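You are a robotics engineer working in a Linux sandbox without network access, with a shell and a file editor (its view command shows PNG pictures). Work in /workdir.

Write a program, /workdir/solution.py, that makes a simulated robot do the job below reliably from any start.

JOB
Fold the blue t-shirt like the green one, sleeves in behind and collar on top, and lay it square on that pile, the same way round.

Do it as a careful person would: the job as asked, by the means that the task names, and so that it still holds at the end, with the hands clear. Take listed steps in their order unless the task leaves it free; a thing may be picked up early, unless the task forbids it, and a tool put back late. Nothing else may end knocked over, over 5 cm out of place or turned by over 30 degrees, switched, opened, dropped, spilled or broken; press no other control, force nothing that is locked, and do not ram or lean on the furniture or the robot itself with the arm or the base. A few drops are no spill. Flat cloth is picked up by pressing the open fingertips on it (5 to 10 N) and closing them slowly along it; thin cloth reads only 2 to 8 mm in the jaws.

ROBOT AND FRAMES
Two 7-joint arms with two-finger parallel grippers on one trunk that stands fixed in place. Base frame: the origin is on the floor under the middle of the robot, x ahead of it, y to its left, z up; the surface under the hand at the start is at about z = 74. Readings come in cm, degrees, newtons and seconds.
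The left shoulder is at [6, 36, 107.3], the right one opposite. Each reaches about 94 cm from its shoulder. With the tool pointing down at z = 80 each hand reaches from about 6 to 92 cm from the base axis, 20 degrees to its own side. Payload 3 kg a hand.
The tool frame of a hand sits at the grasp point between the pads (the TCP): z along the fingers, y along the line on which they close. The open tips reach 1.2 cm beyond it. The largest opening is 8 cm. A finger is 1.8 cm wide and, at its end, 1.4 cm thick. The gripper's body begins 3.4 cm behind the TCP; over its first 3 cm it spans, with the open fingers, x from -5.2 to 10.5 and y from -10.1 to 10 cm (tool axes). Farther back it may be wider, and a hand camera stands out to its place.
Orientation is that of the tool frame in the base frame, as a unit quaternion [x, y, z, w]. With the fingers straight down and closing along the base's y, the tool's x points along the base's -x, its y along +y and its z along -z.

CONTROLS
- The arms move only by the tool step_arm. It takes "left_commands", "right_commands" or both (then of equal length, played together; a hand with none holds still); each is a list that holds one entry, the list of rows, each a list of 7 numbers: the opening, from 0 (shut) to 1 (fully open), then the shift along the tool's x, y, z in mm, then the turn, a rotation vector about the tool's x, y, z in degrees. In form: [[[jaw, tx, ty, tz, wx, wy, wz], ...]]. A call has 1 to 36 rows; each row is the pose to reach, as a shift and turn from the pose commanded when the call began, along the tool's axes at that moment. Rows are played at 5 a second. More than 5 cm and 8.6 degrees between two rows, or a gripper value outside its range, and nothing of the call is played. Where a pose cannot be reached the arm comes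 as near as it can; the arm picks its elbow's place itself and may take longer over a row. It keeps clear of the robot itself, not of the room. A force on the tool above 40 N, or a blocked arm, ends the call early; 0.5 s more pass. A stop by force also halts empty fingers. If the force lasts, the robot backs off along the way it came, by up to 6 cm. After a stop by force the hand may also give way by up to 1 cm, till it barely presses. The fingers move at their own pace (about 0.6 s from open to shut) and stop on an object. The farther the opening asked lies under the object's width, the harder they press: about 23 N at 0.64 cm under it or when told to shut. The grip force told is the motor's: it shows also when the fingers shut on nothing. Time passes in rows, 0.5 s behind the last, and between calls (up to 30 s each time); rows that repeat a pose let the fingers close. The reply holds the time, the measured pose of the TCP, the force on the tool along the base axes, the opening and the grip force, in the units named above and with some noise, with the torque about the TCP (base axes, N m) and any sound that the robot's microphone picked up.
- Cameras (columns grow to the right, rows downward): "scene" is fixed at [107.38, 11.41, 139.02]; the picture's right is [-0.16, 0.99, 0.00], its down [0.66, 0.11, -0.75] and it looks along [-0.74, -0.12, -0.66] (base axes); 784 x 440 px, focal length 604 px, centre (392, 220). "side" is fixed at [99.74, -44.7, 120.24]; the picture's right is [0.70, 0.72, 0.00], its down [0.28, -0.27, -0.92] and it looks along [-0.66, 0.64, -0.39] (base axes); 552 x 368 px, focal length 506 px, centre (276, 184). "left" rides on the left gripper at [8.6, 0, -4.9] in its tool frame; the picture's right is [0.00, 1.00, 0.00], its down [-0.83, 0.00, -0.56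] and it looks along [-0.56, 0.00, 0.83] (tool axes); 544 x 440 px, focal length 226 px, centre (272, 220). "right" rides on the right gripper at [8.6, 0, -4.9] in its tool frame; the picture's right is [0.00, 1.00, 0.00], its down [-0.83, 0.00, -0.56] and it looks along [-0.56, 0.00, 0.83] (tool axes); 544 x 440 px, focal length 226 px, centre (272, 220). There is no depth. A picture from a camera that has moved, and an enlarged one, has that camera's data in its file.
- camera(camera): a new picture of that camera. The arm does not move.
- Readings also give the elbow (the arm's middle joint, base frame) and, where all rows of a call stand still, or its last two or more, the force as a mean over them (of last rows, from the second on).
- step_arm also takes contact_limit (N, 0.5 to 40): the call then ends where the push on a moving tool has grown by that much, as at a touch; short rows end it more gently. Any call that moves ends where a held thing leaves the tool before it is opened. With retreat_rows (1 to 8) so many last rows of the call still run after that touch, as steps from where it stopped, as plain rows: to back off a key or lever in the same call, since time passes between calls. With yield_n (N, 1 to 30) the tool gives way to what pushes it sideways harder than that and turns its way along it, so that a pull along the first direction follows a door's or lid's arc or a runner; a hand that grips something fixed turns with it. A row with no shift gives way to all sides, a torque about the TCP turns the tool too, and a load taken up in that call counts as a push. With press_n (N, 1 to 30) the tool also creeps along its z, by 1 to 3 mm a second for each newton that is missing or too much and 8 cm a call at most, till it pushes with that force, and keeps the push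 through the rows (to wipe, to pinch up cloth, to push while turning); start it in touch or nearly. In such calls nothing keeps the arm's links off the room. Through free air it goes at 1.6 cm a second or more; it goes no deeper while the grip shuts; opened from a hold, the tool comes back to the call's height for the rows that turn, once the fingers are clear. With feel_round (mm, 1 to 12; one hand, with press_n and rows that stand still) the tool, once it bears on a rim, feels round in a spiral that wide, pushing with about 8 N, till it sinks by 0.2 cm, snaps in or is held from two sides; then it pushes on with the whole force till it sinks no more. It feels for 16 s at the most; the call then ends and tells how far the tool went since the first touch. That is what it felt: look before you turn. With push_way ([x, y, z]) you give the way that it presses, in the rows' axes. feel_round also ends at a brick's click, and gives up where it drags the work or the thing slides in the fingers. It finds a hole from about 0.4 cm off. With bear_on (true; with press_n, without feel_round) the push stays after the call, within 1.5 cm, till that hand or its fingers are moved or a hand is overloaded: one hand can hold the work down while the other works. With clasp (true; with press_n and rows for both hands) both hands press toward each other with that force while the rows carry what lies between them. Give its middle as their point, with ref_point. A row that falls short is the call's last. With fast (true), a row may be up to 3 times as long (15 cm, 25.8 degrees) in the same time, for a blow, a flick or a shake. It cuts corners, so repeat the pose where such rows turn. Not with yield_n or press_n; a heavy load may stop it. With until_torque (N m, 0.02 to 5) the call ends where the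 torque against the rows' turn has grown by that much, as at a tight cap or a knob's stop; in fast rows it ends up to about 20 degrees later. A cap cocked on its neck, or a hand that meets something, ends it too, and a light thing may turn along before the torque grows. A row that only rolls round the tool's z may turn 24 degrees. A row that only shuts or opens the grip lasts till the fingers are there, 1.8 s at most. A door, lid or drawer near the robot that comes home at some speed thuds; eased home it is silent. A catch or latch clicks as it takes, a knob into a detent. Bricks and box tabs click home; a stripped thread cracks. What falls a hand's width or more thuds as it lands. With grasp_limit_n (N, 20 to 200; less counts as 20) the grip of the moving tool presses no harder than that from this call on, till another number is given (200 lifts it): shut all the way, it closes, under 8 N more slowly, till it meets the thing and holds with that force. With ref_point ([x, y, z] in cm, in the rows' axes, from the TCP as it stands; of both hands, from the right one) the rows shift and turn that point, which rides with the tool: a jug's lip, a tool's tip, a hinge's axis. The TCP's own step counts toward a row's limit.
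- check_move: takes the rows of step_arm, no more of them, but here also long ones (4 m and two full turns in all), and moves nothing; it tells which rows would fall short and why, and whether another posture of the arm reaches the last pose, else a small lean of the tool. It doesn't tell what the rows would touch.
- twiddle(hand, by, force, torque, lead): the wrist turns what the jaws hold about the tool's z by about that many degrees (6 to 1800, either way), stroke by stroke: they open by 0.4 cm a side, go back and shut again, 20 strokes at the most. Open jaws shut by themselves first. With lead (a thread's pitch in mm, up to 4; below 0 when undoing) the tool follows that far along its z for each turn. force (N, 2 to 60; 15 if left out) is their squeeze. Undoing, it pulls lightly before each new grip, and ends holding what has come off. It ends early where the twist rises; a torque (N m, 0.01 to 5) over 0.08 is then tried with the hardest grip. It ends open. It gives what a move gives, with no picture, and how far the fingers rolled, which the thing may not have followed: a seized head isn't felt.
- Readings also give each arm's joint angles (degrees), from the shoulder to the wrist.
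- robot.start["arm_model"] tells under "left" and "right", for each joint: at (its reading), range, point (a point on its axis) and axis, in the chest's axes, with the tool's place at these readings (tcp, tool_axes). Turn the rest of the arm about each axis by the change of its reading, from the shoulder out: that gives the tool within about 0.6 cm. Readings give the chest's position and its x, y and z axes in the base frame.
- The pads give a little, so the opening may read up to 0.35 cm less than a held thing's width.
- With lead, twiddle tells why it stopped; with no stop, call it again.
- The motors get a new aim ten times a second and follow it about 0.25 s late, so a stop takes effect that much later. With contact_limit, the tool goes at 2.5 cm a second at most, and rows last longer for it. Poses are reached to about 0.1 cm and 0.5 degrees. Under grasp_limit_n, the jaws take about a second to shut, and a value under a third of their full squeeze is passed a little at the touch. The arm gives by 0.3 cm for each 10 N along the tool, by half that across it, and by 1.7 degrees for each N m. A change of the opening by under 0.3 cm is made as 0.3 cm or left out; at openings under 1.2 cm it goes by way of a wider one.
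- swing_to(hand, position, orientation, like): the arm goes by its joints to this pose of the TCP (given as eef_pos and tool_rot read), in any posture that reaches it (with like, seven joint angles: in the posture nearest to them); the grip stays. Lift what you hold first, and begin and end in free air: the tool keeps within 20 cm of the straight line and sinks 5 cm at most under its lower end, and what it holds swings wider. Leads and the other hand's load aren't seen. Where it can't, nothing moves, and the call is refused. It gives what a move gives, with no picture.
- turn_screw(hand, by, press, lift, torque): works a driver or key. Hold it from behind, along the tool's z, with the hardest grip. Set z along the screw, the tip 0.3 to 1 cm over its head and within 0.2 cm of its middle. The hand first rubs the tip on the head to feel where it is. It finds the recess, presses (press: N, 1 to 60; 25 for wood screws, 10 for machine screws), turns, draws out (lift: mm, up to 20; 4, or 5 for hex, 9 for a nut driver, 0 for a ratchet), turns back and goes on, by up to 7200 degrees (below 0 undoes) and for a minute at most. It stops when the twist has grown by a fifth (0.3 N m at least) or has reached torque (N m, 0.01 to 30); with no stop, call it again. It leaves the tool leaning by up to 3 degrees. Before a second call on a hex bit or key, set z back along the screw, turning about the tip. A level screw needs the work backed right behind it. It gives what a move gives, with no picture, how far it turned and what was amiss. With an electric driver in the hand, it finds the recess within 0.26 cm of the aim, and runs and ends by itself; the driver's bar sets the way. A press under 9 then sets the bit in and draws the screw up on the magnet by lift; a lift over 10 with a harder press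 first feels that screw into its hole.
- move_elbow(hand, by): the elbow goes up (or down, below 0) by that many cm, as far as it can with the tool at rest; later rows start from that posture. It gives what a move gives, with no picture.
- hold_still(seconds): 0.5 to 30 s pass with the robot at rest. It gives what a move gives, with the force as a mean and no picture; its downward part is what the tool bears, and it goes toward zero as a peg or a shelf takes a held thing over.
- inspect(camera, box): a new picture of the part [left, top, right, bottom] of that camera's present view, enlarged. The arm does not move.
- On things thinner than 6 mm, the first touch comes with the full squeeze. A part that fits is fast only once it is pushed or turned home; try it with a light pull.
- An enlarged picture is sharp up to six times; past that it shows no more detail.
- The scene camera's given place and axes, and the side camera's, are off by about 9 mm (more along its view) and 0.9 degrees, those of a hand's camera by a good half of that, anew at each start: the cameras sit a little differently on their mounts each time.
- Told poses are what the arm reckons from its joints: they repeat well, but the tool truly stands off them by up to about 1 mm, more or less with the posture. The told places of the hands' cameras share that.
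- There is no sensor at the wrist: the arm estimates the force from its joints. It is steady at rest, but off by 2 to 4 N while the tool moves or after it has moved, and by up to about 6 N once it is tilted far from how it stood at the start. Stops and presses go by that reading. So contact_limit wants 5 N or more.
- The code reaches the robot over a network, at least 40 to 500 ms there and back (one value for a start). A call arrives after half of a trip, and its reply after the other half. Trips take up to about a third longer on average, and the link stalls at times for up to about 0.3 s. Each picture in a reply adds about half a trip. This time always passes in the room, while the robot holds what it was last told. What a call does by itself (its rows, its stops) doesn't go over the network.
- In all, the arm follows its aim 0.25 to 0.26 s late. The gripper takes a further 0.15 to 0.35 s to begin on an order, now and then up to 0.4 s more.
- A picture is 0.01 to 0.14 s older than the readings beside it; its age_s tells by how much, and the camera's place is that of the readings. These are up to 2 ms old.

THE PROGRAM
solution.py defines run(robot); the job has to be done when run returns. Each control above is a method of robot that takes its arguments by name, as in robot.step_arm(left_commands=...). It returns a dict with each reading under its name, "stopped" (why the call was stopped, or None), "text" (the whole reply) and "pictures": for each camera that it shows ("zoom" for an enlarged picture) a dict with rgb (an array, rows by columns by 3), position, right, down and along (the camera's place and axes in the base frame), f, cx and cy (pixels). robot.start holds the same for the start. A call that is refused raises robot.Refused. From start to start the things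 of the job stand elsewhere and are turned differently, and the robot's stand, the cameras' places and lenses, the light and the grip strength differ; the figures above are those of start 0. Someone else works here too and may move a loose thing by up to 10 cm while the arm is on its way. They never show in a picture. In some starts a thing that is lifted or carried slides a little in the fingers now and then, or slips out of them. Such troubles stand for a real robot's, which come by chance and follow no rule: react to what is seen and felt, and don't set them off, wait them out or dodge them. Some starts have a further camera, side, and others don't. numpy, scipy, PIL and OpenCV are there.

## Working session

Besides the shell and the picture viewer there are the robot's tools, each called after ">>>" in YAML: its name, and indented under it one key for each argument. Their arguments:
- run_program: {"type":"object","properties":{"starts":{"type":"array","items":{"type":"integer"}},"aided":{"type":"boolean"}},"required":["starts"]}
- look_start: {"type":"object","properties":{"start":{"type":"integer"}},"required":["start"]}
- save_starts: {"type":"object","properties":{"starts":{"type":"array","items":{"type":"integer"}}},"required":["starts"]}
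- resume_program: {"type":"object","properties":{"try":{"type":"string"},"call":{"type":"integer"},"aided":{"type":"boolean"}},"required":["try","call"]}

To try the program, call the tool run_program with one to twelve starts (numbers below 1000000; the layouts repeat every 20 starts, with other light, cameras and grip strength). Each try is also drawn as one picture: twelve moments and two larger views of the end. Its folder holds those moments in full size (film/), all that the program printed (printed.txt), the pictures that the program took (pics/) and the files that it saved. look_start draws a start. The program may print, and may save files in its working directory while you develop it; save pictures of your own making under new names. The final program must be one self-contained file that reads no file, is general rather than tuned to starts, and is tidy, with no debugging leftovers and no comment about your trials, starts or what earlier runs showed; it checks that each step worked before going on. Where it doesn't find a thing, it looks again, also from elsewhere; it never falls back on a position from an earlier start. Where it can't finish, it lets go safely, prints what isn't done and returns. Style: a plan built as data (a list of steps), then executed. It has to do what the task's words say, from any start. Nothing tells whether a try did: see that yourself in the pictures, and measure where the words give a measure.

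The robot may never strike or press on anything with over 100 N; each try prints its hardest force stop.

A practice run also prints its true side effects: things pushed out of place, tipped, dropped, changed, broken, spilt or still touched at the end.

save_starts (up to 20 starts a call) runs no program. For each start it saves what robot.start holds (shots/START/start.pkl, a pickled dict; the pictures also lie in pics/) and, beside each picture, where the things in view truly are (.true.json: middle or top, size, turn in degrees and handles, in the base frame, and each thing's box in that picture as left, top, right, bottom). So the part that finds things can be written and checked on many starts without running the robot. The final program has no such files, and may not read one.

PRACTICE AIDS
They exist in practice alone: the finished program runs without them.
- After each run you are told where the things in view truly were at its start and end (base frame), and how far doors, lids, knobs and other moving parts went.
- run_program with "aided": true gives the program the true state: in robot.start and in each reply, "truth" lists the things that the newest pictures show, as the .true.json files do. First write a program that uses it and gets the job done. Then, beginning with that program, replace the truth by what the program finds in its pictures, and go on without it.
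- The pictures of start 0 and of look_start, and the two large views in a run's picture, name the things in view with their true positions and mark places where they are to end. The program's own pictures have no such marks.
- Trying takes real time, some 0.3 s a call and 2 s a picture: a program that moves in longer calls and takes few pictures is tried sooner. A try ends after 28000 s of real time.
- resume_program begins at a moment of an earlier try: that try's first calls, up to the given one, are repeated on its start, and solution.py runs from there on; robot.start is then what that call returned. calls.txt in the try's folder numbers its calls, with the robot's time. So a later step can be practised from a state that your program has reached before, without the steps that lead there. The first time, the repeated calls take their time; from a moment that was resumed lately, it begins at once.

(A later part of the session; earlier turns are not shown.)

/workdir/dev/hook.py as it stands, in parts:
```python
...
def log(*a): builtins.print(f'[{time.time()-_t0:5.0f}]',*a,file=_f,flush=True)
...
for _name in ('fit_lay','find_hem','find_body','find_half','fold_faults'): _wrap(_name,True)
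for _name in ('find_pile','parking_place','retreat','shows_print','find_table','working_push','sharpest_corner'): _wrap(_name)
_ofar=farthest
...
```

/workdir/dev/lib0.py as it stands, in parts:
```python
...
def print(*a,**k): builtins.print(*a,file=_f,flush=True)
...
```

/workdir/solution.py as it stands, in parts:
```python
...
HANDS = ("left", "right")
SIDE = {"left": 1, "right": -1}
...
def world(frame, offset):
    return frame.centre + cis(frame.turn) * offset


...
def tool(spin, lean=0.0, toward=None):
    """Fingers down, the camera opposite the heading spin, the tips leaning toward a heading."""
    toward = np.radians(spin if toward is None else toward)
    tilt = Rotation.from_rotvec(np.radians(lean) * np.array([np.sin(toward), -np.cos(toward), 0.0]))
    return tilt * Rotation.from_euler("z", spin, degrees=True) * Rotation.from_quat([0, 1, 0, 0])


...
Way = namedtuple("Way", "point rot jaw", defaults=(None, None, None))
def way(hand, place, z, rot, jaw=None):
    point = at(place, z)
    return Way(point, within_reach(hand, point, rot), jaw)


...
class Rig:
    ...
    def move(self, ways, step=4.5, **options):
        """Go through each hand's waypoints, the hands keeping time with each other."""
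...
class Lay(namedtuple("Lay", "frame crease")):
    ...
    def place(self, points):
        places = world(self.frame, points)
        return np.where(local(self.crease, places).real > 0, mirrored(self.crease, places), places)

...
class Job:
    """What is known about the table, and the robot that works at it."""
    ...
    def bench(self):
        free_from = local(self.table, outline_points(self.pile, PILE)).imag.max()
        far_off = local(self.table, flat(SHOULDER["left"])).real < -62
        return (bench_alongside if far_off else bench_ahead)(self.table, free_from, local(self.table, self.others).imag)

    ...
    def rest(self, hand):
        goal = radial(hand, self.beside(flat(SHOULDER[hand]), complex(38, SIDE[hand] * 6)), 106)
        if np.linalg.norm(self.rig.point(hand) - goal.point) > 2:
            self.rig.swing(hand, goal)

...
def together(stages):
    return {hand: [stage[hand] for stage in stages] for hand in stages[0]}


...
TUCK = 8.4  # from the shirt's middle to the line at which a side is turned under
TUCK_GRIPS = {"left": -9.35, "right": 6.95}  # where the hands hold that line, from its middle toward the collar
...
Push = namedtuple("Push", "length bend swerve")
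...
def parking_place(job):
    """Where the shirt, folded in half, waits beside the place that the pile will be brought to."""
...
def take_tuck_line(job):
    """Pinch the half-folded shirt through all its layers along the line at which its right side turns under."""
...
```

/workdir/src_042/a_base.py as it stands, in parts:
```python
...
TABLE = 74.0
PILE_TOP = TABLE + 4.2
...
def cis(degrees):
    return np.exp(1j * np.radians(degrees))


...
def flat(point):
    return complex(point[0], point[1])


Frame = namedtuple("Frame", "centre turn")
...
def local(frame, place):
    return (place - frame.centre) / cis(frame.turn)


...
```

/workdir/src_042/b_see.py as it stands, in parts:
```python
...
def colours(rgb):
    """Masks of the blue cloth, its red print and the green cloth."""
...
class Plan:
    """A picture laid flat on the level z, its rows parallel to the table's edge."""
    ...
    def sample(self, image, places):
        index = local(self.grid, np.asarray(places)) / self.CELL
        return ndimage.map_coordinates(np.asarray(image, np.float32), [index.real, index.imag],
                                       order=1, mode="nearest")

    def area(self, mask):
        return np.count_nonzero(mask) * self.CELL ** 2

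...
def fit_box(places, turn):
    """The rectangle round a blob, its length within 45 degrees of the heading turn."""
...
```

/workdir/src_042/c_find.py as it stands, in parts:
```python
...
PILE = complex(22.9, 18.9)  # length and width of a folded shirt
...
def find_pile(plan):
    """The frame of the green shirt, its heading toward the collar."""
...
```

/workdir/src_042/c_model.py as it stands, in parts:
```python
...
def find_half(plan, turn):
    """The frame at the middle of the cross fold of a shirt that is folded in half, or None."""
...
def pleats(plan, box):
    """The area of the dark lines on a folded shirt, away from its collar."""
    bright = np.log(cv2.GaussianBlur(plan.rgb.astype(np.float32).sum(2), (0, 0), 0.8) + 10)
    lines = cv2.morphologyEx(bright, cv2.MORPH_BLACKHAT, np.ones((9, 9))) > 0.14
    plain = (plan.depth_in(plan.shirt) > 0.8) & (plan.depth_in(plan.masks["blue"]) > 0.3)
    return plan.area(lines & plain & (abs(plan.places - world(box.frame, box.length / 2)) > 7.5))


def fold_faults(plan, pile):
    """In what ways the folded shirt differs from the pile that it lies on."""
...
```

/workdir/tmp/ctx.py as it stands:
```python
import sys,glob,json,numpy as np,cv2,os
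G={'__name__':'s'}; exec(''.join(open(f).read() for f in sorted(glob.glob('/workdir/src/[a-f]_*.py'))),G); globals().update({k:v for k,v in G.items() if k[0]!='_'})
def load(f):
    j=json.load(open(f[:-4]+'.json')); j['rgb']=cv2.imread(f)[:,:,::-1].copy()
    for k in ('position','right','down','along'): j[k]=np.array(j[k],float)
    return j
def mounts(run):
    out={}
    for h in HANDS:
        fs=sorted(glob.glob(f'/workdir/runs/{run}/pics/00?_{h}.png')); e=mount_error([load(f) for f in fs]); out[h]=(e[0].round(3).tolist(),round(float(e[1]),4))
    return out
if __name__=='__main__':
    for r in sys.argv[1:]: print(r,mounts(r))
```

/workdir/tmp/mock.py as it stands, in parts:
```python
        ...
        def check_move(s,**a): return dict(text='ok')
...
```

```bash
cd /workdir; for s in 81 83 89 90 95 98 99 51 71; do echo $s $(grep -E "FOLLOW|SEE find_half|find_pile|fold_faults" runs/042_start$s/log.txt | sed -E 's/.*FOLLOW (.).*/\1/; s/.*SEE //' | tr '\n' ' '); done; ls runs/042_start81/film*jpg runs/042_start95/film*jpg | tr '\n' ' '
```

```text
81 find_pile ((69.7-35.2j) 26.5) find_half ((51.5+8.3j) 0.0) find_pile ((69.8-35.3j) 23.5) find_half ((51.6+8.3j) -0.77) find_pile ((67.7-24.4j) -2.0) T F F T fold_faults ['its edges are off'] find_half None find_pile ((67.7-24.3j) 0.0) find_half ((77.5+8.5j) -181.9) find_pile ((69.8-35.3j) 18.5) find_half ((77.5+8.3j) -181.9) find_pile ((68.6-25.2j) -2.5) T F F F F F F find_half None find_pile ((68.6-25.2j) -3.5) find_half ((51.9+7.6j) 1.91) find_pile ((69.7-35.1j) 16.0) find_half ((52+7.3j) 2.18) find_pile ((69-25.1j) -5.5) T F F T fold_faults ['it has a pleat'] find_half None
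83 find_pile ((73.6-36.4j) 7.5) find_half ((57.1+9.8j) 0.0) find_pile ((73.7-36.3j) 9.5) find_half ((57.2+9.8j) 0.0) find_pile ((73.6-23.1j) -6.5) T F F F F T fold_faults []
89 find_pile ((68.8-48.6j) -17.0) find_pile ((69.2-48.6j) -16.0) find_half ((75.5+12j) -180.0) find_pile ((69.3-48.6j) -16.0) find_half ((75.4+12j) -180.0) find_pile ((75.2-22.2j) -7.0) T F F F F T fold_faults []
90 find_pile ((73.5-31j) 3.5) find_half ((81.7+9.5j) -180.7) find_pile ((73.7-31j) 3.5) find_half ((81.8+9.4j) -180.7) find_pile ((74-22.8j) -6.0) T F F F F T fold_faults []
95 find_pile ((73.3-34.4j) 1.0) find_half ((83.4+9.9j) -180.7) find_pile ((73.5-34.4j) 0.0) find_half ((83.2+9.8j) -180.7) find_pile ((74.3-21.8j) -6.5) F T F F F F T fold_faults ['its edges are off'] find_half None find_pile ((74.3-21.9j) -6.5) find_half ((83+10.6j) -180.0) find_pile ((73.2-34.4j) 0.0) find_half ((82.9+10.6j) -180.0) find_pile ((73.9-23j) -7.0) T find_half None find_pile ((73.9-23j) -6.5) find_pile ((73-34.2j) 0.0)
98 find_pile ((68.9-35.7j) 14.5) find_half ((51.7+6.4j) 0.0) find_pile ((68.9-35.8j) 15.5) find_half ((51.7+6.4j) -0.24) find_pile ((67.9-25.4j) 0.0) T F T fold_faults []
99 find_pile ((69.2-44.6j) 18.5) find_pile ((69.3-44.8j) 20.0) find_half ((52.2+5.2j) -0.92) find_pile ((69.3-44.8j) 20.5) find_half ((52.3+5.2j) -0.92) find_pile ((67.5-27.8j) -7.0) T F T fold_faults []
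51 find_pile None find_pile ((22-77.9j) -31.0) find_half ((68.2-23.2j) -135.0) find_pile ((22-77.9j) -29.0) find_half ((68.2-23.2j) -135.0) find_pile ((42.4-51.7j) -52.0) T T fold_faults []
71 find_pile None find_pile ((21.5-77.8j) -29.5) find_pile ((21.7-77.9j) -29.5) find_half ((67-23.7j) -136.0) find_pile ((21.7-77.8j) -30.0) find_half ((67-23.6j) -136.0) find_pile ((39.8-53.2j) -54.0) T F F F T fold_faults ['it has a pleat'] find_half None find_pile ((39.8-53.3j) -53.0)
runs/042_start81/film001_scene.jpg runs/042_start81/film002_side.jpg runs/042_start81/film003_scene.jpg runs/042_start81/film004_side.jpg runs/042_start81/film005_scene.jpg runs/042_start81/film006_side.jpg runs/042_start81/film007_scene.jpg runs/042_start81/film008_side.jpg runs/042_start81/film009_scene.jpg runs/042_start81/film010_side.jpg runs/042_start81/film011_scene.jpg runs/042_start81/film012_side.jpg runs/042_start81/film013_scene.jpg runs/042_start81/film014_side.jpg runs/042_start81/film015_scene.jpg runs/042_start81/film016_side.jpg runs/042_start81/film017_scene.jpg runs/042_start81/film018_side.jpg runs/042_start81/film019_scene.jpg runs/042_start81/film020_side.jpg runs/042_start81/film021_scene.jpg runs/042_start81/film022_side.jpg runs/042_start95/film001_scene.jpg runs/042_start95/film002_side.jpg runs/042_start95/film003_scene.jpg runs/042_start95/film004_side.jpg runs/042_start95/film005_scene.jpg runs/042_start95/film006_side.jpg runs/042_start95/film007_scene.jpg runs/042_start95/film008_side.jpg runs/042_start95/film009_scene.jpg runs/042_start95/film010_side.jpg runs/042_start95/film011_scene.jpg runs/042_start95/film012_side.jpg 
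```

```bash
cd /workdir; python - <<'E'
import cv2,numpy as np
rows=[]
for s,first in ((81,1),(81,13),(95,1),(89,1),(99,1)):
    t=[]
    for k in range(0,10,2):
        im=cv2.imread(f'runs/042_start{s}/film{first+k:03d}_scene.jpg')
        if k==2: continue
        im=im[60:440,0:440].copy(); cv2.putText(im,f'{s} {first+k}',(3,14),0,0.5,(0,255,255)); t.append(cv2.resize(im,None,fx=0.8,fy=0.8))
    rows.append(np.hstack(t))
cv2.imwrite('tmp/v.jpg',np.vstack(rows))
E
grep -E "lay_on_pile|FILM" runs/042_start81/log.txt | head -24 | cut -c1-200
```

```text
[ 1297] 223s swing swing<take_tuck_line<lay_on_pile r:[68.0,-12.4,100.0]F[0,0,1]w7.99q[-11,29,38,96,-20,62,-137] 
[ 1299] 225s swing swing<take_tuck_line<lay_on_pile l:[44.6,11.9,100.0]F[1,-2,2]w3.18q[42,-17,-11,154,-39,25,64] 
[ 1300] 226s step_ take_tuck_line<lay_on_pile<run r:[69.9,-0.2,88.1]F[1,-1,2]w7.99q[5,51,34,79,-30,60,-136] 
[ 1303] 228s step_ take<take_tuck_line<lay_on_pile l:[53.5,-0.1,82.9]F[0,1,-1]w5.28q[44,28,-9,125,-54,13,87] r:[69.8,-0.2,83.0]F[2,0,1]w5.29q[6,55,32,78,-31,56,-135] 
[ 1309] 230s step_ take<take_tuck_line<lay_on_pile l:[53.5,-0.1,76.0]F[0,0,3]w5.26q[49,39,-16,119,-61,6,98] r:[69.8,-0.1,76.0]F[1,0,1]w5.29q[8,62,29,75,-33,51,-134] 
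[ 1389] 238s step_ take<take_tuck_line<lay_on_pile l:[53.5,-0.1,78.5]F[1,1,0]w0.55q[47,34,-13,122,-58,8,93] r:[69.8,-0.4,78.5]F[1,0,2]w0.67q[7,59,30,77,-32,52,-135] 
[ 1475] 245s step_ lay_on_pile<run<run l:[58.6,-29.4,112.5]F[0,0,-1]w0.55q[55,44,3,56,-46,59,72] r:[74.6,-29.6,112.9]F[1,-1,0]w0.67q[-19,28,34,75,-16,81,-164] 
[ 1479] FILM 1 scene
[ 1481] FILM 2 side
[ 1513] 249s hold_ lay_on_pile<run<run 
[ 1515] FILM 3 scene
[ 1516] FILM 4 side
[ 1580] 255s step_ lay_on_pile<run<run l:[58.3,-31.4,81.4]F[2,0,0]w0.55q[54,70,1,53,-41,38,82] r:[74.6,-32.0,81.6]F[1,1,1]w0.67q[-20,47,27,93,-28,47,-159] 
[ 1582] FILM 5 scene
[ 1584] FILM 6 side
[ 1607] 258s step_ release<lay_on_pile<run l:[58.3,-31.4,90.6]F[2,0,-2]w3.23q[54,59,2,59,-40,42,79] r:[74.3,-32.0,91.4]F[1,0,2]w3.16q[-23,38,32,94,-23,55,-161] 
[ 1608] FILM 7 scene
[ 1609] FILM 8 side
[ 1611] 260s step_ lay_on_pile<run<run l:[46.8,-3.8,99.6]F[0,-2,0]w3.23q[43,3,3,131,-34,32,71] 
[ 1612] FILM 9 scene
[ 1612] FILM 10 side
[ 3034] 569s swing swing<take_tuck_line<lay_on_pile l:[68.0,28.8,100.0]F[-1,1,0]w3.16q[-28,21,38,106,-15,58,-153] 
[ 3038] 572s swing swing<take_tuck_line<lay_on_pile r:[50.4,5.3,100.0]F[2,-1,1]w7.99q[18,10,28,123,-39,38,76] 
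[ 3040] 575s step_ take_tuck_line<lay_on_pile<run l:[75.6,16.7,88.0]F[-2,1,0]w3.16q[-9,49,33,82,-29,58,-152] 
```

View /workdir/tmp/v.jpg

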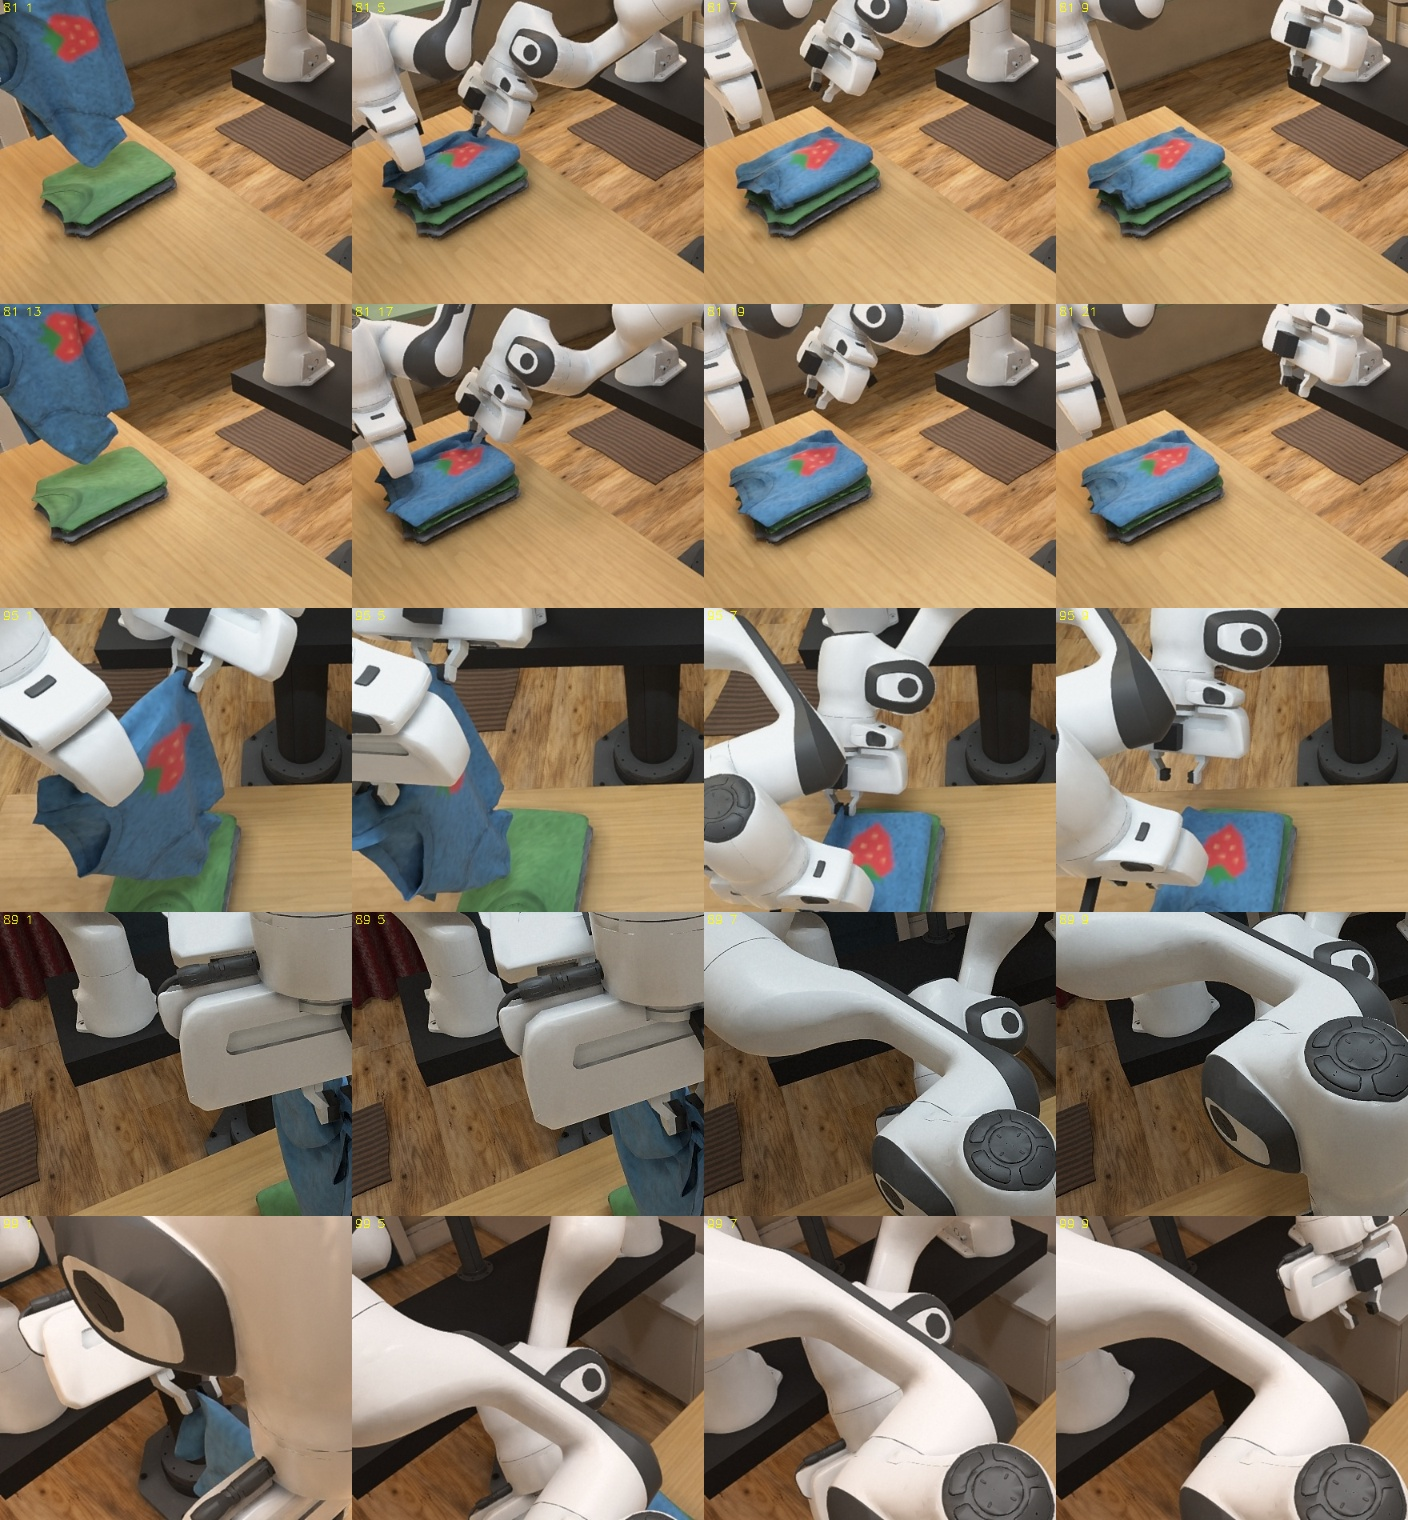

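```bash
cd /workdir; cat > tmp/edges.py <<'E'
exec(open('/workdir/tmp/ctx.py').read().split("if __name__")[0])
import pickle
out=[]
for pat in sys.argv[1:]:
  for run in sorted(glob.glob(f'/workdir/runs/{pat}_start*')):
    n=int(run.split('start')[-1]); table=Frame(51*cis(-45),-45) if n%20==11 else Frame(51,0)
    fs=sorted(glob.glob(run+'/pics/*zoom.png'),key=lambda f:int(os.path.basename(f).split('_')[0]))
    pile=None; half=None; prev=None
    for f in fs:
        p=load(f); z=PILE_TOP
        d=p['along']+p['right']*(p['rgb'].shape[1]/2-p['cx'])/p['f']+p['down']*(p['rgb'].shape[0]/2-p['cy'])/p['f']
        c=flat(p['position']+d*(z-p['position'][2])/d[2])
        m=colours(p['rgb'][::4,::4])
        if pile is not None and prev=='pile':
            pl=Plan(p,table,pile.centre,PILE_TOP+1.5,(20,22))
            if pl.sample(pl.shirt,[pile.centre])[0]>0.5 and pl.area(pl.print)>25 and pl.area(pl.shirt)<480:
                places=pl.places[pl.shirt]; box=fit_box(places,pile.turn); o=local(pile,places)
                e=np.r_[np.percentile(o.real,[.3,99.7]),np.percentile(o.imag,[.3,99.7])]-np.array([-PILE.real,PILE.real,-PILE.imag,PILE.imag])/2
                print(os.path.basename(run),'half',half,'pile',np.round(pile.centre,1),pile.turn,'fold,collar,right,left',e.round(1),'turn %.1f'%(box.frame.turn-pile.turn),'box',np.round(local(pile,box.frame.centre),1),'%.1fx%.1f'%(box.length,box.width),'print %.1f'%local(box.frame,pl.places[pl.print]).imag.mean(),'pleat %.1f'%pleats(pl,box),fold_faults(pl,pile)); out.append(np.r_[e,box.frame.turn-pile.turn])
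        prev=None
        if m['green'].mean()>0.03:
            q=find_pile(Plan(p,table,c,PILE_TOP-0.2,(24,26)))
            if q is not None and abs(q.centre-c)<14: pile=q; prev='pile'
        if prev is None and m['print'].sum()>20:
            pl=Plan(p,table,c,TABLE+.7,(26,32))
            if 600<pl.area(pl.shirt)<1000:
                hs=[t for t in (0,-180,-135) if find_half(pl,t) is not None]
                if hs: half=hs[0]
out=np.array(out); print('mean',out.mean(0).round(2),'sd',out.std(0).round(2),len(out))
E
time python tmp/edges.py 033 034 036 042
```

```text
033_start21 half 0 pile (67.2-23.2j) 0.0 fold,collar,right,left [-0.2 -0.9 -0.3 -0. ] turn 2.0 box (-0.7-0.1j) 21.4x18.9 print -2.2 pleat 0.2 ['its front is off the middle']
033_start22 half 0 pile (70.8-24.8j) -6.0 fold,collar,right,left [-0.  -1.8 -0.5 -1.1] turn -1.5 box (-1-0.9j) 20.7x18.0 print -1.1 pleat 0.0 []
033_start39 half 0 pile (67.4-28j) -7.5 fold,collar,right,left [ 0.7 -0.8 -0.2 -1. ] turn -0.5 box (-0.2-0.6j) 21.1x17.9 print -0.9 pleat 0.0 []
034_start40 half 0 pile (68.9-25.8j) -6.5 fold,collar,right,left [ 0.2 -1.3 -0.1 -1.1] turn -2.0 box (-0.8-0.6j) 20.9x17.7 print -0.5 pleat 1.0 []
034_start43 half 0 pile (74.2-23j) -6.0 fold,collar,right,left [ 0.4 -0.7 -0.3 -0.6] turn -3.0 box (-0.4-0.6j) 21.2x18.3 print -1.0 pleat 0.0 []
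034_start45 half -180 pile (66.4-17.4j) 0.0 fold,collar,right,left [ 0.2 -1.7  0.2 -0.6] turn 0.0 box (-0.7-0.3j) 20.6x17.7 print -0.9 pleat 0.3 []
034_start47 half 0 pile (69.9-26.1j) -7.0 fold,collar,right,left [ 0.6 -1.4 -0.4 -1.3] turn 2.5 box (-0.5-1j) 20.6x17.7 print 0.5 pleat 0.0 []
034_start48 half -180 pile (72.9-22.8j) -6.0 fold,collar,right,left [ 0.4 -0.1 -0.3 -0.7] turn 1.5 box (0.2-0.5j) 21.2x18.3 print -0.4 pleat 0.2 []
034_start50 half -180 pile (73.3-23.5j) -6.5 fold,collar,right,left [ 0.7 -2.1  0.1 -1. ] turn -3.0 box (-0.8-0.5j) 19.8x17.6 print -0.7 pleat 3.0 ['its size is off', 'it has a pleat']
034_start53 half 0 pile (71.8-24.3j) -7.5 fold,collar,right,left [ 0.4 -1.2 -0.1 -1.3] turn 2.5 box (-0.5-0.8j) 20.8x17.4 print -0.0 pleat 0.3 []
034_start54 half 0 pile (71.9-23.8j) -6.0 fold,collar,right,left [-0.4 -2.  -0.1 -0.9] turn 1.0 box (-1.1-0.5j) 20.8x18.1 print -0.5 pleat 0.6 []
034_start55 half -180 pile (73.7-22.3j) -6.0 fold,collar,right,left [ 1.2 -0.5  0.3 -0. ] turn -1.5 box (0.3+0.1j) 20.7x18.4 print -0.2 pleat 0.0 []
034_start56 half 0 pile (71-25.5j) -7.0 fold,collar,right,left [ 0.2 -1.2 -1.  -1. ] turn -0.5 box (-0.4-0.9j) 21.2x18.6 print 0.4 pleat 0.0 []
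034_start57 half 0 pile (65.3-22.3j) 0.0 fold,collar,right,left [ 0.6  0.6 -0.5 -0.8] turn -5.0 box (0.2-0.7j) 21.8x17.8 print -0.8 pleat 0.0 []
034_start58 half 0 pile (68.4-25j) -5.5 fold,collar,right,left [ 0.1 -0.3  0.1 -0.9] turn -1.5 box (-0.2-0.3j) 21.7x17.8 print -0.3 pleat 1.8 []
036_start60 half 0 pile (68.1-26.4j) -6.0 fold,collar,right,left [ 0.4 -0.4 -0.5 -1.7] turn -3.5 box (-0.3-1.1j) 21.5x17.4 print -0.1 pleat 0.0 []
036_start61 half 0 pile (66.9-24j) 0.0 fold,collar,right,left [ 0.6  0.1 -0.8 -1.8] turn 0.0 box (0.2-1.3j) 21.7x17.7 print -0.1 pleat 0.0 []
036_start62 half 0 pile (70.4-25.5j) -5.5 fold,collar,right,left [-0.  -1.2 -0.3 -1.3] turn -1.5 box (-0.7-0.8j) 21.2x17.8 print -0.0 pleat 0.1 []
036_start63 half -180 pile (73.2-23.1j) -7.0 fold,collar,right,left [ 0.8 -0.9 -0.4 -0.6] turn -2.0 box (-0.2-0.6j) 20.4x18.5 print -0.5 pleat 3.5 ['it has a pleat']
036_start64 half 0 pile (70.1-26.3j) -6.5 fold,collar,right,left [ 0.9 -0.5 -0.3 -1.6] turn -0.5 box (-0-1j) 20.9x17.6 print 0.2 pleat 0.0 []
036_start65 half -180 pile (67-16.2j) 0.0 fold,collar,right,left [ 0.2 -0.2  0.  -0. ] turn 0.0 box (-0.2+0j) 21.7x18.7 print -0.2 pleat 1.4 []
036_start66 half 0 pile (70.2-25.2j) -6.5 fold,collar,right,left [ 0.4 -1.1  0.3 -1.9] turn -3.0 box (-0.5-0.8j) 21.0x16.3 print -0.2 pleat 0.0 []
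036_start67 half 0 pile (69.6-26.2j) -6.5 fold,collar,right,left [ 0.1 -1.2 -0.9 -2. ] turn -1.0 box (-0.6-1.5j) 21.1x17.7 print 0.3 pleat 0.4 []
036_start69 half 0 pile (74.4-22.6j) -9.5 fold,collar,right,left [ 0.6 -1.3 -0.  -1.3] turn 0.0 box (-0.7-0.6j) 20.0x17.4 print -0.9 pleat 0.0 []
036_start70 half -180 pile (74.3-23j) -5.5 fold,collar,right,left [ 0.8 -0.3 -1.9 -2. ] turn -6.0 box -1.7j 20.7x18.0 print -1.0 pleat 3.4 ['it has a pleat']
036_start72 half 0 pile (71.8-23.6j) -6.0 fold,collar,right,left [ 1.2 -0.2  0.5 -1.4] turn -1.0 box (0.3-0.5j) 21.0x17.0 print 0.3 pleat 0.0 []
036_start79 half -180 pile (67.7-27.3j) -6.5 fold,collar,right,left [ 1.3 -0.2 -0.9 -1.3] turn -5.0 box (0.4-1.1j) 20.9x17.9 print -0.6 pleat 0.0 []
042_start51 half -135 pile (42.6-51.8j) -52.5 fold,collar,right,left [ 0.5 -1.1 -0.3 -0.6] turn 0.0 box (-0.4-0.4j) 21.0x18.4 print -0.3 pleat 0.2 []
042_start71 half -135 pile (40.4-53.1j) -53.0 fold,collar,right,left [ 0.3 -1.4 -1.  -1.1] turn -3.0 box (-0.7-1.1j) 20.7x18.5 print -0.3 pleat 4.0 ['it has a pleat']
042_start81 half 0 pile (68.1-24.3j) -1.0 fold,collar,right,left [ 0.4 -2.1 -0.  -2.6] turn -2.0 box (-0.9-1.3j) 20.1x16.1 print 0.1 pleat 2.0 ['its edges are off', 'its size is off']
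042_start81 half 0 pile (69.5-24.9j) -5.5 fold,collar,right,left [ 0.3 -1.9 -0.5 -1. ] turn -2.0 box (-1-0.7j) 20.1x18.2 print -0.9 pleat 5.2 ['it has a pleat']
042_start83 half 0 pile (73.8-23.1j) -6.5 fold,collar,right,left [-0.  -1.2 -0.3 -0.1] turn -2.0 box (-0.7-0.2j) 21.3x19.0 print -1.2 pleat 0.0 []
042_start89 half -180 pile (75.7-22.6j) -7.0 fold,collar,right,left [ 1.6  0.7 -0.6 -1.5] turn 1.5 box (1.2-1.1j) 21.1x17.4 print 0.2 pleat 0.8 []
042_start90 half -180 pile (73.5-23j) -6.5 fold,collar,right,left [-0.4 -0.8 -0.5 -0.9] turn 4.0 box (-0.7-0.6j) 21.0x18.5 print -0.1 pleat 0.6 []
042_start95 half -180 pile (75.1-21.8j) -6.5 fold,collar,right,left [ 2.5  1.6 -0.2 -1.2] turn 3.0 box (1.8-0.7j) 21.5x17.9 print 0.0 pleat 0.0 ['its edges are off']
042_start98 half 0 pile (68.1-26.1j) -5.0 fold,collar,right,left [ 1.  -1.   0.4 -1. ] turn 3.5 box (-0.2-0.3j) 19.9x17.2 print -0.2 pleat 0.3 []
042_start99 half 0 pile (67.7-28.2j) -7.5 fold,collar,right,left [ 0.6 -1.3  0.3 -1.9] turn 0.0 box (-0.6-0.8j) 20.6x16.6 print 0.8 pleat 0.0 []
mean [ 0.53 -0.84 -0.3  -1.12 -0.8 ] sd [0.55 0.79 0.47 0.59 2.33] 37
real	0m43.687s
user	0m42.422s
sys	0m1.336s
```

```bash
cd /workdir; cat > dev/dry3.py <<'E'

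import os,re
def at(place, z): return np.array([place.real, place.imag, max(z,TABLE+1.6)], float)
def tuck_ways(job, frame, across, z, lean, apart=(0,0)):
    near = 1 if job.bench.alongside else (1 + cis(frame.turn).real) / 2
    rots = {"left": tool(frame.turn, lean * near), "right": tool(frame.turn + 180, lean * (1 - near))}
    rots = {h: Rotation.from_euler('x', -SIDE[h]*a, degrees=True)*rots[h] for h,a in zip(HANDS,apart)}
    return {hand: way(hand, world(frame, complex(TUCK_GRIPS[hand], across)), z, rots[hand]) for hand in HANDS}
CASES=[(67.7-24.4j,0,51),(68.6-25.2j,-2.5,51),(74.3-21.8j,-6.5,56),(75.2-22.2j,-7,51),(66.4-16.7j,0,51),(70-26j,-7,51)]
def take(job,spots,**k):
    job.rig.move({hand: [Way(at(spot.place, TABLE + 9.5), spot.rot, 0.5)] for hand, spot in spots.items()})
def run(robot):
  try:
    job=Job(robot); v=int(os.getcwd().split('start')[-1])//20; c,t,e=CASES[v//2]; job.collar=-180*(v%2)
    job.table=Frame(e,0); job.pile=pile=Frame(c,t); log('CASE',c,t,e,job.collar)
    G=globals(); G['working_push']=lambda job: Push(0,0,0)
    job.shirt=shirt=parking_place(job); rig=job.rig
    job.rest('left'); job.rest('right')
    take_tuck_line(job)
    start, end = world(shirt, -1j * TUCK), world(pile, -5j)
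    frames = [Frame(start + (end - start) * share, shirt.turn + (pile.turn - shirt.turn) * share) for share in np.linspace(0, 1, 9)]
    for turning,high,low,ap in [(35,35,30,(0,0)),(45,45,30,(0,0)),(55,55,40,(0,0)),(35,35,30,(15,0)),(35,35,30,(25,0)),(35,35,30,(15,10)),(35,35,30,(25,15)),(25,25,25,(25,0)),(25,25,25,(20,15)),(25,25,20,(30,15)),(45,45,30,(15,0)),(45,45,30,(15,10)),(45,45,30,(0,15)),(15,15,15,(30,20))]:
        carry = [tuck_ways(job, shirt, -TUCK + 3, TABLE + 22, low, ap)]
        carry += [tuck_ways(job, frame, 0, PILE_TOP + 35, turning, ap) for frame in frames]
        carry += [tuck_ways(job, pile, -5, PILE_TOP + 35, high, ap)]
        lay = [tuck_ways(job, pile, across, PILE_TOP + height, high if height > 20 else low, ap)
               for across, height in ((-5, 31), (12, 17), (2, 12), (-5.2, 5.5), (-7.2, 3.8))]
        text=robot.check_move(**rig.rows(together(carry+lay)))['text']
        log('OPT',turning,high,low,ap,'OK' if 'short' not in text else text.replace('\n',' | ')[:420])
  except Exception: log(traceback.format_exc())
E
sed -i 's/^LIMIT=.*/LIMIT=600/' dev/hook.py; cat src/[a-f]_*.py dev/hook.py dev/dry3.py > solution.py
```

```text
(no output)
```

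>>> run_program:
  starts: [0,20,40,60,80,100,120,140,160,180,200,220]

```text
start 0: the program ran to its end; ended at 21 s after 21 calls; force stops 0; side effects: none; picture: runs/043_start0/film.png
truly, at the start (base frame, cm): blue t-shirt middle [68.2, 2.8, 76.6], its own corners (two of the hem, then the upper outer ends) [[70.1, 2.5, 74.1], [65.6, 7.4, 74.1], [62.8, 10.6, 74.5], [76.1, -3.2, 74.1]], the middle of its top edge [66.0, 14.0, 74.1], 24% lying open; folded green t-shirt middle [67.4, -37.0, 77.1], turned -96.0 degrees; folded grey t-shirt middle [68.4, -37.3, 75.0], turned -99.0 degrees
truly, at the end (base frame, cm): blue t-shirt middle [68.2, 2.8, 76.6], its own corners (two of the hem, then the upper outer ends) [[70.1, 2.5, 74.1], [65.6, 7.4, 74.1], [62.8, 10.6, 74.5], [76.1, -3.2, 74.1]], the middle of its top edge [66.0, 14.0, 74.1], 24% lying open; wooden peg middle [90.0, -27.5, 74.8], turned -10.0 degrees; folded grey t-shirt middle [68.4, -37.3, 75.0], turned -99.0 degrees; folded green t-shirt middle [67.4, -37.0, 77.1], turned -96.0 degrees

start 20: the program ran to its end; ended at 24 s after 21 calls; force stops 0; side effects: none; picture: runs/043_start20/film.png
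truly, at the start (base frame, cm): blue t-shirt middle [68.2, 2.8, 76.6], its own corners (two of the hem, then the upper outer ends) [[70.1, 2.5, 74.1], [65.6, 7.5, 74.1], [62.8, 10.6, 74.5], [76.1, -3.1, 74.1]], the middle of its top edge [65.9, 14.1, 74.1], 24% lying open; folded green t-shirt middle [67.4, -36.9, 77.1], turned -96.0 degrees; folded grey t-shirt middle [68.4, -37.2, 75.0], turned -99.0 degrees; tub middle [85.0, 45.5, 76.5], turned -90.0 degrees
truly, at the end (base frame, cm): blue t-shirt middle [68.2, 2.8, 76.6], its own corners (two of the hem, then the upper outer ends) [[70.1, 2.5, 74.1], [65.6, 7.5, 74.1], [62.8, 10.6, 74.5], [76.1, -3.1, 74.1]], the middle of its top edge [65.9, 14.1, 74.1], 24% lying open; tub middle [85.0, 45.5, 76.5], turned -90.0 degrees

start 40: the program ran to its end; ended at 16 s after 21 calls; force stops 0; side effects: none; picture: runs/043_start40/film.png
truly, at the start (base frame, cm): blue t-shirt middle [68.2, 2.8, 76.6], its own corners (two of the hem, then the upper outer ends) [[70.1, 2.5, 74.1], [65.6, 7.5, 74.1], [62.8, 10.6, 74.5], [76.1, -3.1, 74.1]], the middle of its top edge [65.9, 14.1, 74.1], 24% lying open; folded green t-shirt middle [67.4, -36.9, 77.1], turned -96.0 degrees; folded grey t-shirt middle [68.4, -37.2, 75.0], turned -99.0 degrees
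truly, at the end (base frame, cm): blue t-shirt middle [68.2, 2.8, 76.6], its own corners (two of the hem, then the upper outer ends) [[70.1, 2.5, 74.1], [65.6, 7.5, 74.1], [62.8, 10.6, 74.5], [76.1, -3.1, 74.1]], the middle of its top edge [65.9, 14.1, 74.1], 24% lying open; wooden peg middle [90.0, -27.5, 74.8], turned -10.0 degrees; folded grey t-shirt middle [68.4, -37.2, 75.0], turned -99.0 degrees; folded green t-shirt middle [67.4, -36.9, 77.1], turned -96.0 degrees

start 60: the program ran to its end; ended at 22 s after 21 calls; force stops 0; side effects: none; picture: runs/043_start60/film.png
truly, at the start (base frame, cm): blue t-shirt middle [68.2, 2.8, 76.6], its own corners (two of the hem, then the upper outer ends) [[70.1, 2.5, 74.1], [65.6, 7.4, 74.1], [62.8, 10.6, 74.5], [76.1, -3.2, 74.1]], the middle of its top edge [66.0, 14.0, 74.1], 24% lying open; folded green t-shirt middle [67.4, -37.0, 77.1], turned -96.0 degrees; folded grey t-shirt middle [68.4, -37.3, 75.0], turned -99.0 degrees; wooden peg middle [90.0, -27.5, 74.8], turned -10.0 degrees
truly, at the end (base frame, cm): blue t-shirt middle [68.2, 2.8, 76.6], its own corners (two of the hem, then the upper outer ends) [[70.1, 2.5, 74.1], [65.6, 7.4, 74.1], [62.8, 10.6, 74.5], [76.1, -3.2, 74.1]], the middle of its top edge [66.0, 14.0, 74.1], 24% lying open; tub middle [85.0, 45.5, 76.5], turned -90.0 degrees

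start 80: the program ran to its end; ended at 21 s after 22 calls; force stops 0; side effects: none; picture: runs/043_start80/film.png
truly, at the start (base frame, cm): blue t-shirt middle [68.2, 2.8, 76.6], its own corners (two of the hem, then the upper outer ends) [[70.1, 2.5, 74.1], [65.6, 7.4, 74.1], [62.8, 10.6, 74.5], [76.1, -3.2, 74.1]], the middle of its top edge [66.0, 14.0, 74.1], 24% lying open; folded green t-shirt middle [67.4, -37.0, 77.1], turned -96.0 degrees; folded grey t-shirt middle [68.4, -37.3, 75.0], turned -99.0 degrees
truly, at the end (base frame, cm): blue t-shirt middle [68.2, 2.8, 76.6], its own corners (two of the hem, then the upper outer ends) [[70.1, 2.5, 74.1], [65.6, 7.4, 74.1], [62.8, 10.6, 74.5], [76.1, -3.2, 74.1]], the middle of its top edge [66.0, 14.0, 74.1], 24% lying open; wooden peg middle [90.0, -27.5, 74.8], turned -10.0 degrees; folded grey t-shirt middle [68.4, -37.3, 75.0], turned -99.0 degrees; folded green t-shirt middle [67.4, -37.0, 77.1], turned -96.0 degrees; tub middle [85.0, 45.5, 76.5], turned -90.0 degrees

start 100: the program ran to its end; ended at 16 s after 21 calls; force stops 0; side effects: none; picture: runs/043_start100/film.png
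truly, at the start (base frame, cm): blue t-shirt middle [68.2, 2.8, 76.6], its own corners (two of the hem, then the upper outer ends) [[70.1, 2.5, 74.1], [65.6, 7.5, 74.1], [62.8, 10.6, 74.5], [76.1, -3.1, 74.1]], the middle of its top edge [65.9, 14.1, 74.1], 24% lying open; folded green t-shirt middle [67.4, -36.9, 77.1], turned -96.0 degrees; folded grey t-shirt middle [68.4, -37.2, 75.0], turned -99.0 degrees; tub middle [85.0, 45.5, 76.5], turned -90.0 degrees
truly, at the end (base frame, cm): blue t-shirt middle [68.2, 2.8, 76.6], its own corners (two of the hem, then the upper outer ends) [[70.1, 2.5, 74.1], [65.6, 7.5, 74.1], [62.8, 10.6, 74.5], [76.1, -3.1, 74.1]], the middle of its top edge [65.9, 14.1, 74.1], 24% lying open; tub middle [85.0, 45.5, 76.5], turned -90.0 degrees

start 120: the program ran to its end; ended at 17 s after 21 calls; force stops 0; side effects: none; picture: runs/043_start120/film.png
truly, at the start (base frame, cm): blue t-shirt middle [68.2, 2.8, 76.6], its own corners (two of the hem, then the upper outer ends) [[70.1, 2.5, 74.1], [65.6, 7.5, 74.1], [62.8, 10.6, 74.5], [76.1, -3.1, 74.1]], the middle of its top edge [65.9, 14.1, 74.1], 24% lying open; folded green t-shirt middle [67.4, -36.9, 77.1], turned -96.0 degrees; folded grey t-shirt middle [68.4, -37.2, 75.0], turned -99.0 degrees; wooden peg middle [90.0, -27.5, 74.8], turned -10.0 degrees; tub middle [85.0, 45.5, 76.5], turned -90.0 degrees
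truly, at the end (base frame, cm): blue t-shirt middle [68.2, 2.8, 76.6], its own corners (two of the hem, then the upper outer ends) [[70.1, 2.5, 74.1], [65.6, 7.5, 74.1], [62.8, 10.6, 74.5], [76.1, -3.1, 74.1]], the middle of its top edge [65.9, 14.1, 74.1], 24% lying open; wooden peg middle [90.0, -27.5, 74.8], turned -10.0 degrees; folded grey t-shirt middle [68.4, -37.2, 75.0], turned -99.0 degrees; folded green t-shirt middle [67.4, -36.9, 77.1], turned -96.0 degrees

start 140: the program ran to its end; ended at 15 s after 21 calls; force stops 0; side effects: none; picture: runs/043_start140/film.png
truly, at the start (base frame, cm): blue t-shirt middle [68.2, 2.8, 76.6], its own corners (two of the hem, then the upper outer ends) [[70.1, 2.5, 74.1], [65.6, 7.5, 74.1], [62.8, 10.6, 74.5], [76.1, -3.1, 74.1]], the middle of its top edge [65.9, 14.1, 74.1], 24% lying open; folded green t-shirt middle [67.4, -36.9, 77.1], turned -96.0 degrees; folded grey t-shirt middle [68.4, -37.2, 75.0], turned -99.0 degrees; wooden peg middle [90.0, -27.5, 74.8], turned -10.0 degrees; tub middle [85.0, 45.5, 76.5], turned -90.0 degrees
truly, at the end (base frame, cm): blue t-shirt middle [68.2, 2.8, 76.6], its own corners (two of the hem, then the upper outer ends) [[70.1, 2.5, 74.1], [65.6, 7.5, 74.1], [62.8, 10.6, 74.5], [76.1, -3.1, 74.1]], the middle of its top edge [65.9, 14.1, 74.1], 24% lying open; tub middle [85.0, 45.5, 76.5], turned -90.0 degrees

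start 160: the program ran to its end; ended at 15 s after 21 calls; force stops 0; side effects: none; picture: runs/043_start160/film.png
truly, at the start (base frame, cm): blue t-shirt middle [68.2, 2.8, 76.6], its own corners (two of the hem, then the upper outer ends) [[70.1, 2.5, 74.1], [65.6, 7.4, 74.1], [62.8, 10.6, 74.5], [76.1, -3.2, 74.1]], the middle of its top edge [66.0, 14.0, 74.1], 24% lying open; tub middle [85.0, 45.5, 76.5], turned -90.0 degrees; folded green t-shirt middle [67.4, -37.0, 77.1], turned -96.0 degrees; folded grey t-shirt middle [68.4, -37.3, 75.0], turned -99.0 degrees
truly, at the end (base frame, cm): blue t-shirt middle [68.2, 2.8, 76.6], its own corners (two of the hem, then the upper outer ends) [[70.1, 2.5, 74.1], [65.6, 7.4, 74.1], [62.8, 10.6, 74.5], [76.1, -3.2, 74.1]], the middle of its top edge [66.0, 14.0, 74.1], 24% lying open; wooden peg middle [90.0, -27.5, 74.8], turned -10.0 degrees; tub middle [85.0, 45.5, 76.5], turned -90.0 degrees; folded grey t-shirt middle [68.4, -37.3, 75.0], turned -99.0 degrees; folded green t-shirt middle [67.4, -37.0, 77.1], turned -96.0 degrees

start 180: the program ran to its end; ended at 20 s after 21 calls; force stops 0; side effects: none; picture: runs/043_start180/film.png
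truly, at the start (base frame, cm): blue t-shirt middle [68.2, 2.8, 76.6], its own corners (two of the hem, then the upper outer ends) [[70.1, 2.5, 74.1], [65.6, 7.5, 74.1], [62.8, 10.6, 74.5], [76.1, -3.1, 74.1]], the middle of its top edge [65.9, 14.1, 74.1], 24% lying open; folded green t-shirt middle [67.4, -36.9, 77.1], turned -96.0 degrees; folded grey t-shirt middle [68.4, -37.2, 75.0], turned -99.0 degrees; wooden peg middle [90.0, -27.5, 74.8], turned -10.0 degrees; tub middle [85.0, 45.5, 76.5], turned -90.0 degrees
truly, at the end (base frame, cm): blue t-shirt middle [68.2, 2.8, 76.6], its own corners (two of the hem, then the upper outer ends) [[70.1, 2.5, 74.1], [65.6, 7.5, 74.1], [62.8, 10.6, 74.5], [76.1, -3.1, 74.1]], the middle of its top edge [65.9, 14.1, 74.1], 24% lying open; tub middle [85.0, 45.5, 76.5], turned -90.0 degrees

start 200: the program ran to its end; ended at 24 s after 21 calls; force stops 0; side effects: none; picture: runs/043_start200/film.png
truly, at the start (base frame, cm): blue t-shirt middle [68.2, 2.8, 76.6], its own corners (two of the hem, then the upper outer ends) [[70.1, 2.5, 74.1], [65.6, 7.5, 74.1], [62.8, 10.6, 74.5], [76.1, -3.1, 74.1]], the middle of its top edge [65.9, 14.1, 74.1], 24% lying open; folded green t-shirt middle [67.4, -36.9, 77.1], turned -96.0 degrees; folded grey t-shirt middle [68.4, -37.2, 75.0], turned -99.0 degrees; wooden peg middle [90.0, -27.5, 74.8], turned -10.0 degrees
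truly, at the end (base frame, cm): blue t-shirt middle [68.2, 2.8, 76.6], its own corners (two of the hem, then the upper outer ends) [[70.1, 2.5, 74.1], [65.6, 7.5, 74.1], [62.8, 10.6, 74.5], [76.1, -3.1, 74.1]], the middle of its top edge [65.9, 14.1, 74.1], 24% lying open; wooden peg middle [90.0, -27.5, 74.8], turned -10.0 degrees; folded grey t-shirt middle [68.4, -37.2, 75.0], turned -99.0 degrees; folded green t-shirt middle [67.4, -36.9, 77.1], turned -96.0 degrees

start 220: the program ran to its end; ended at 22 s after 21 calls; force stops 0; side effects: none; picture: runs/043_start220/film.png
truly, at the start (base frame, cm): blue t-shirt middle [68.2, 2.8, 76.6], its own corners (two of the hem, then the upper outer ends) [[70.1, 2.5, 74.1], [65.6, 7.5, 74.1], [62.8, 10.6, 74.5], [76.1, -3.1, 74.1]], the middle of its top edge [65.9, 14.1, 74.1], 24% lying open; folded green t-shirt middle [67.4, -36.9, 77.1], turned -96.0 degrees; folded grey t-shirt middle [68.4, -37.2, 75.0], turned -99.0 degrees
truly, at the end (base frame, cm): blue t-shirt middle [68.2, 2.8, 76.6], its own corners (two of the hem, then the upper outer ends) [[70.1, 2.5, 74.1], [65.6, 7.5, 74.1], [62.8, 10.6, 74.5], [76.1, -3.1, 74.1]], the middle of its top edge [65.9, 14.1, 74.1], 24% lying open; tub middle [85.0, 45.5, 76.5], turned -90.0 degrees
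```

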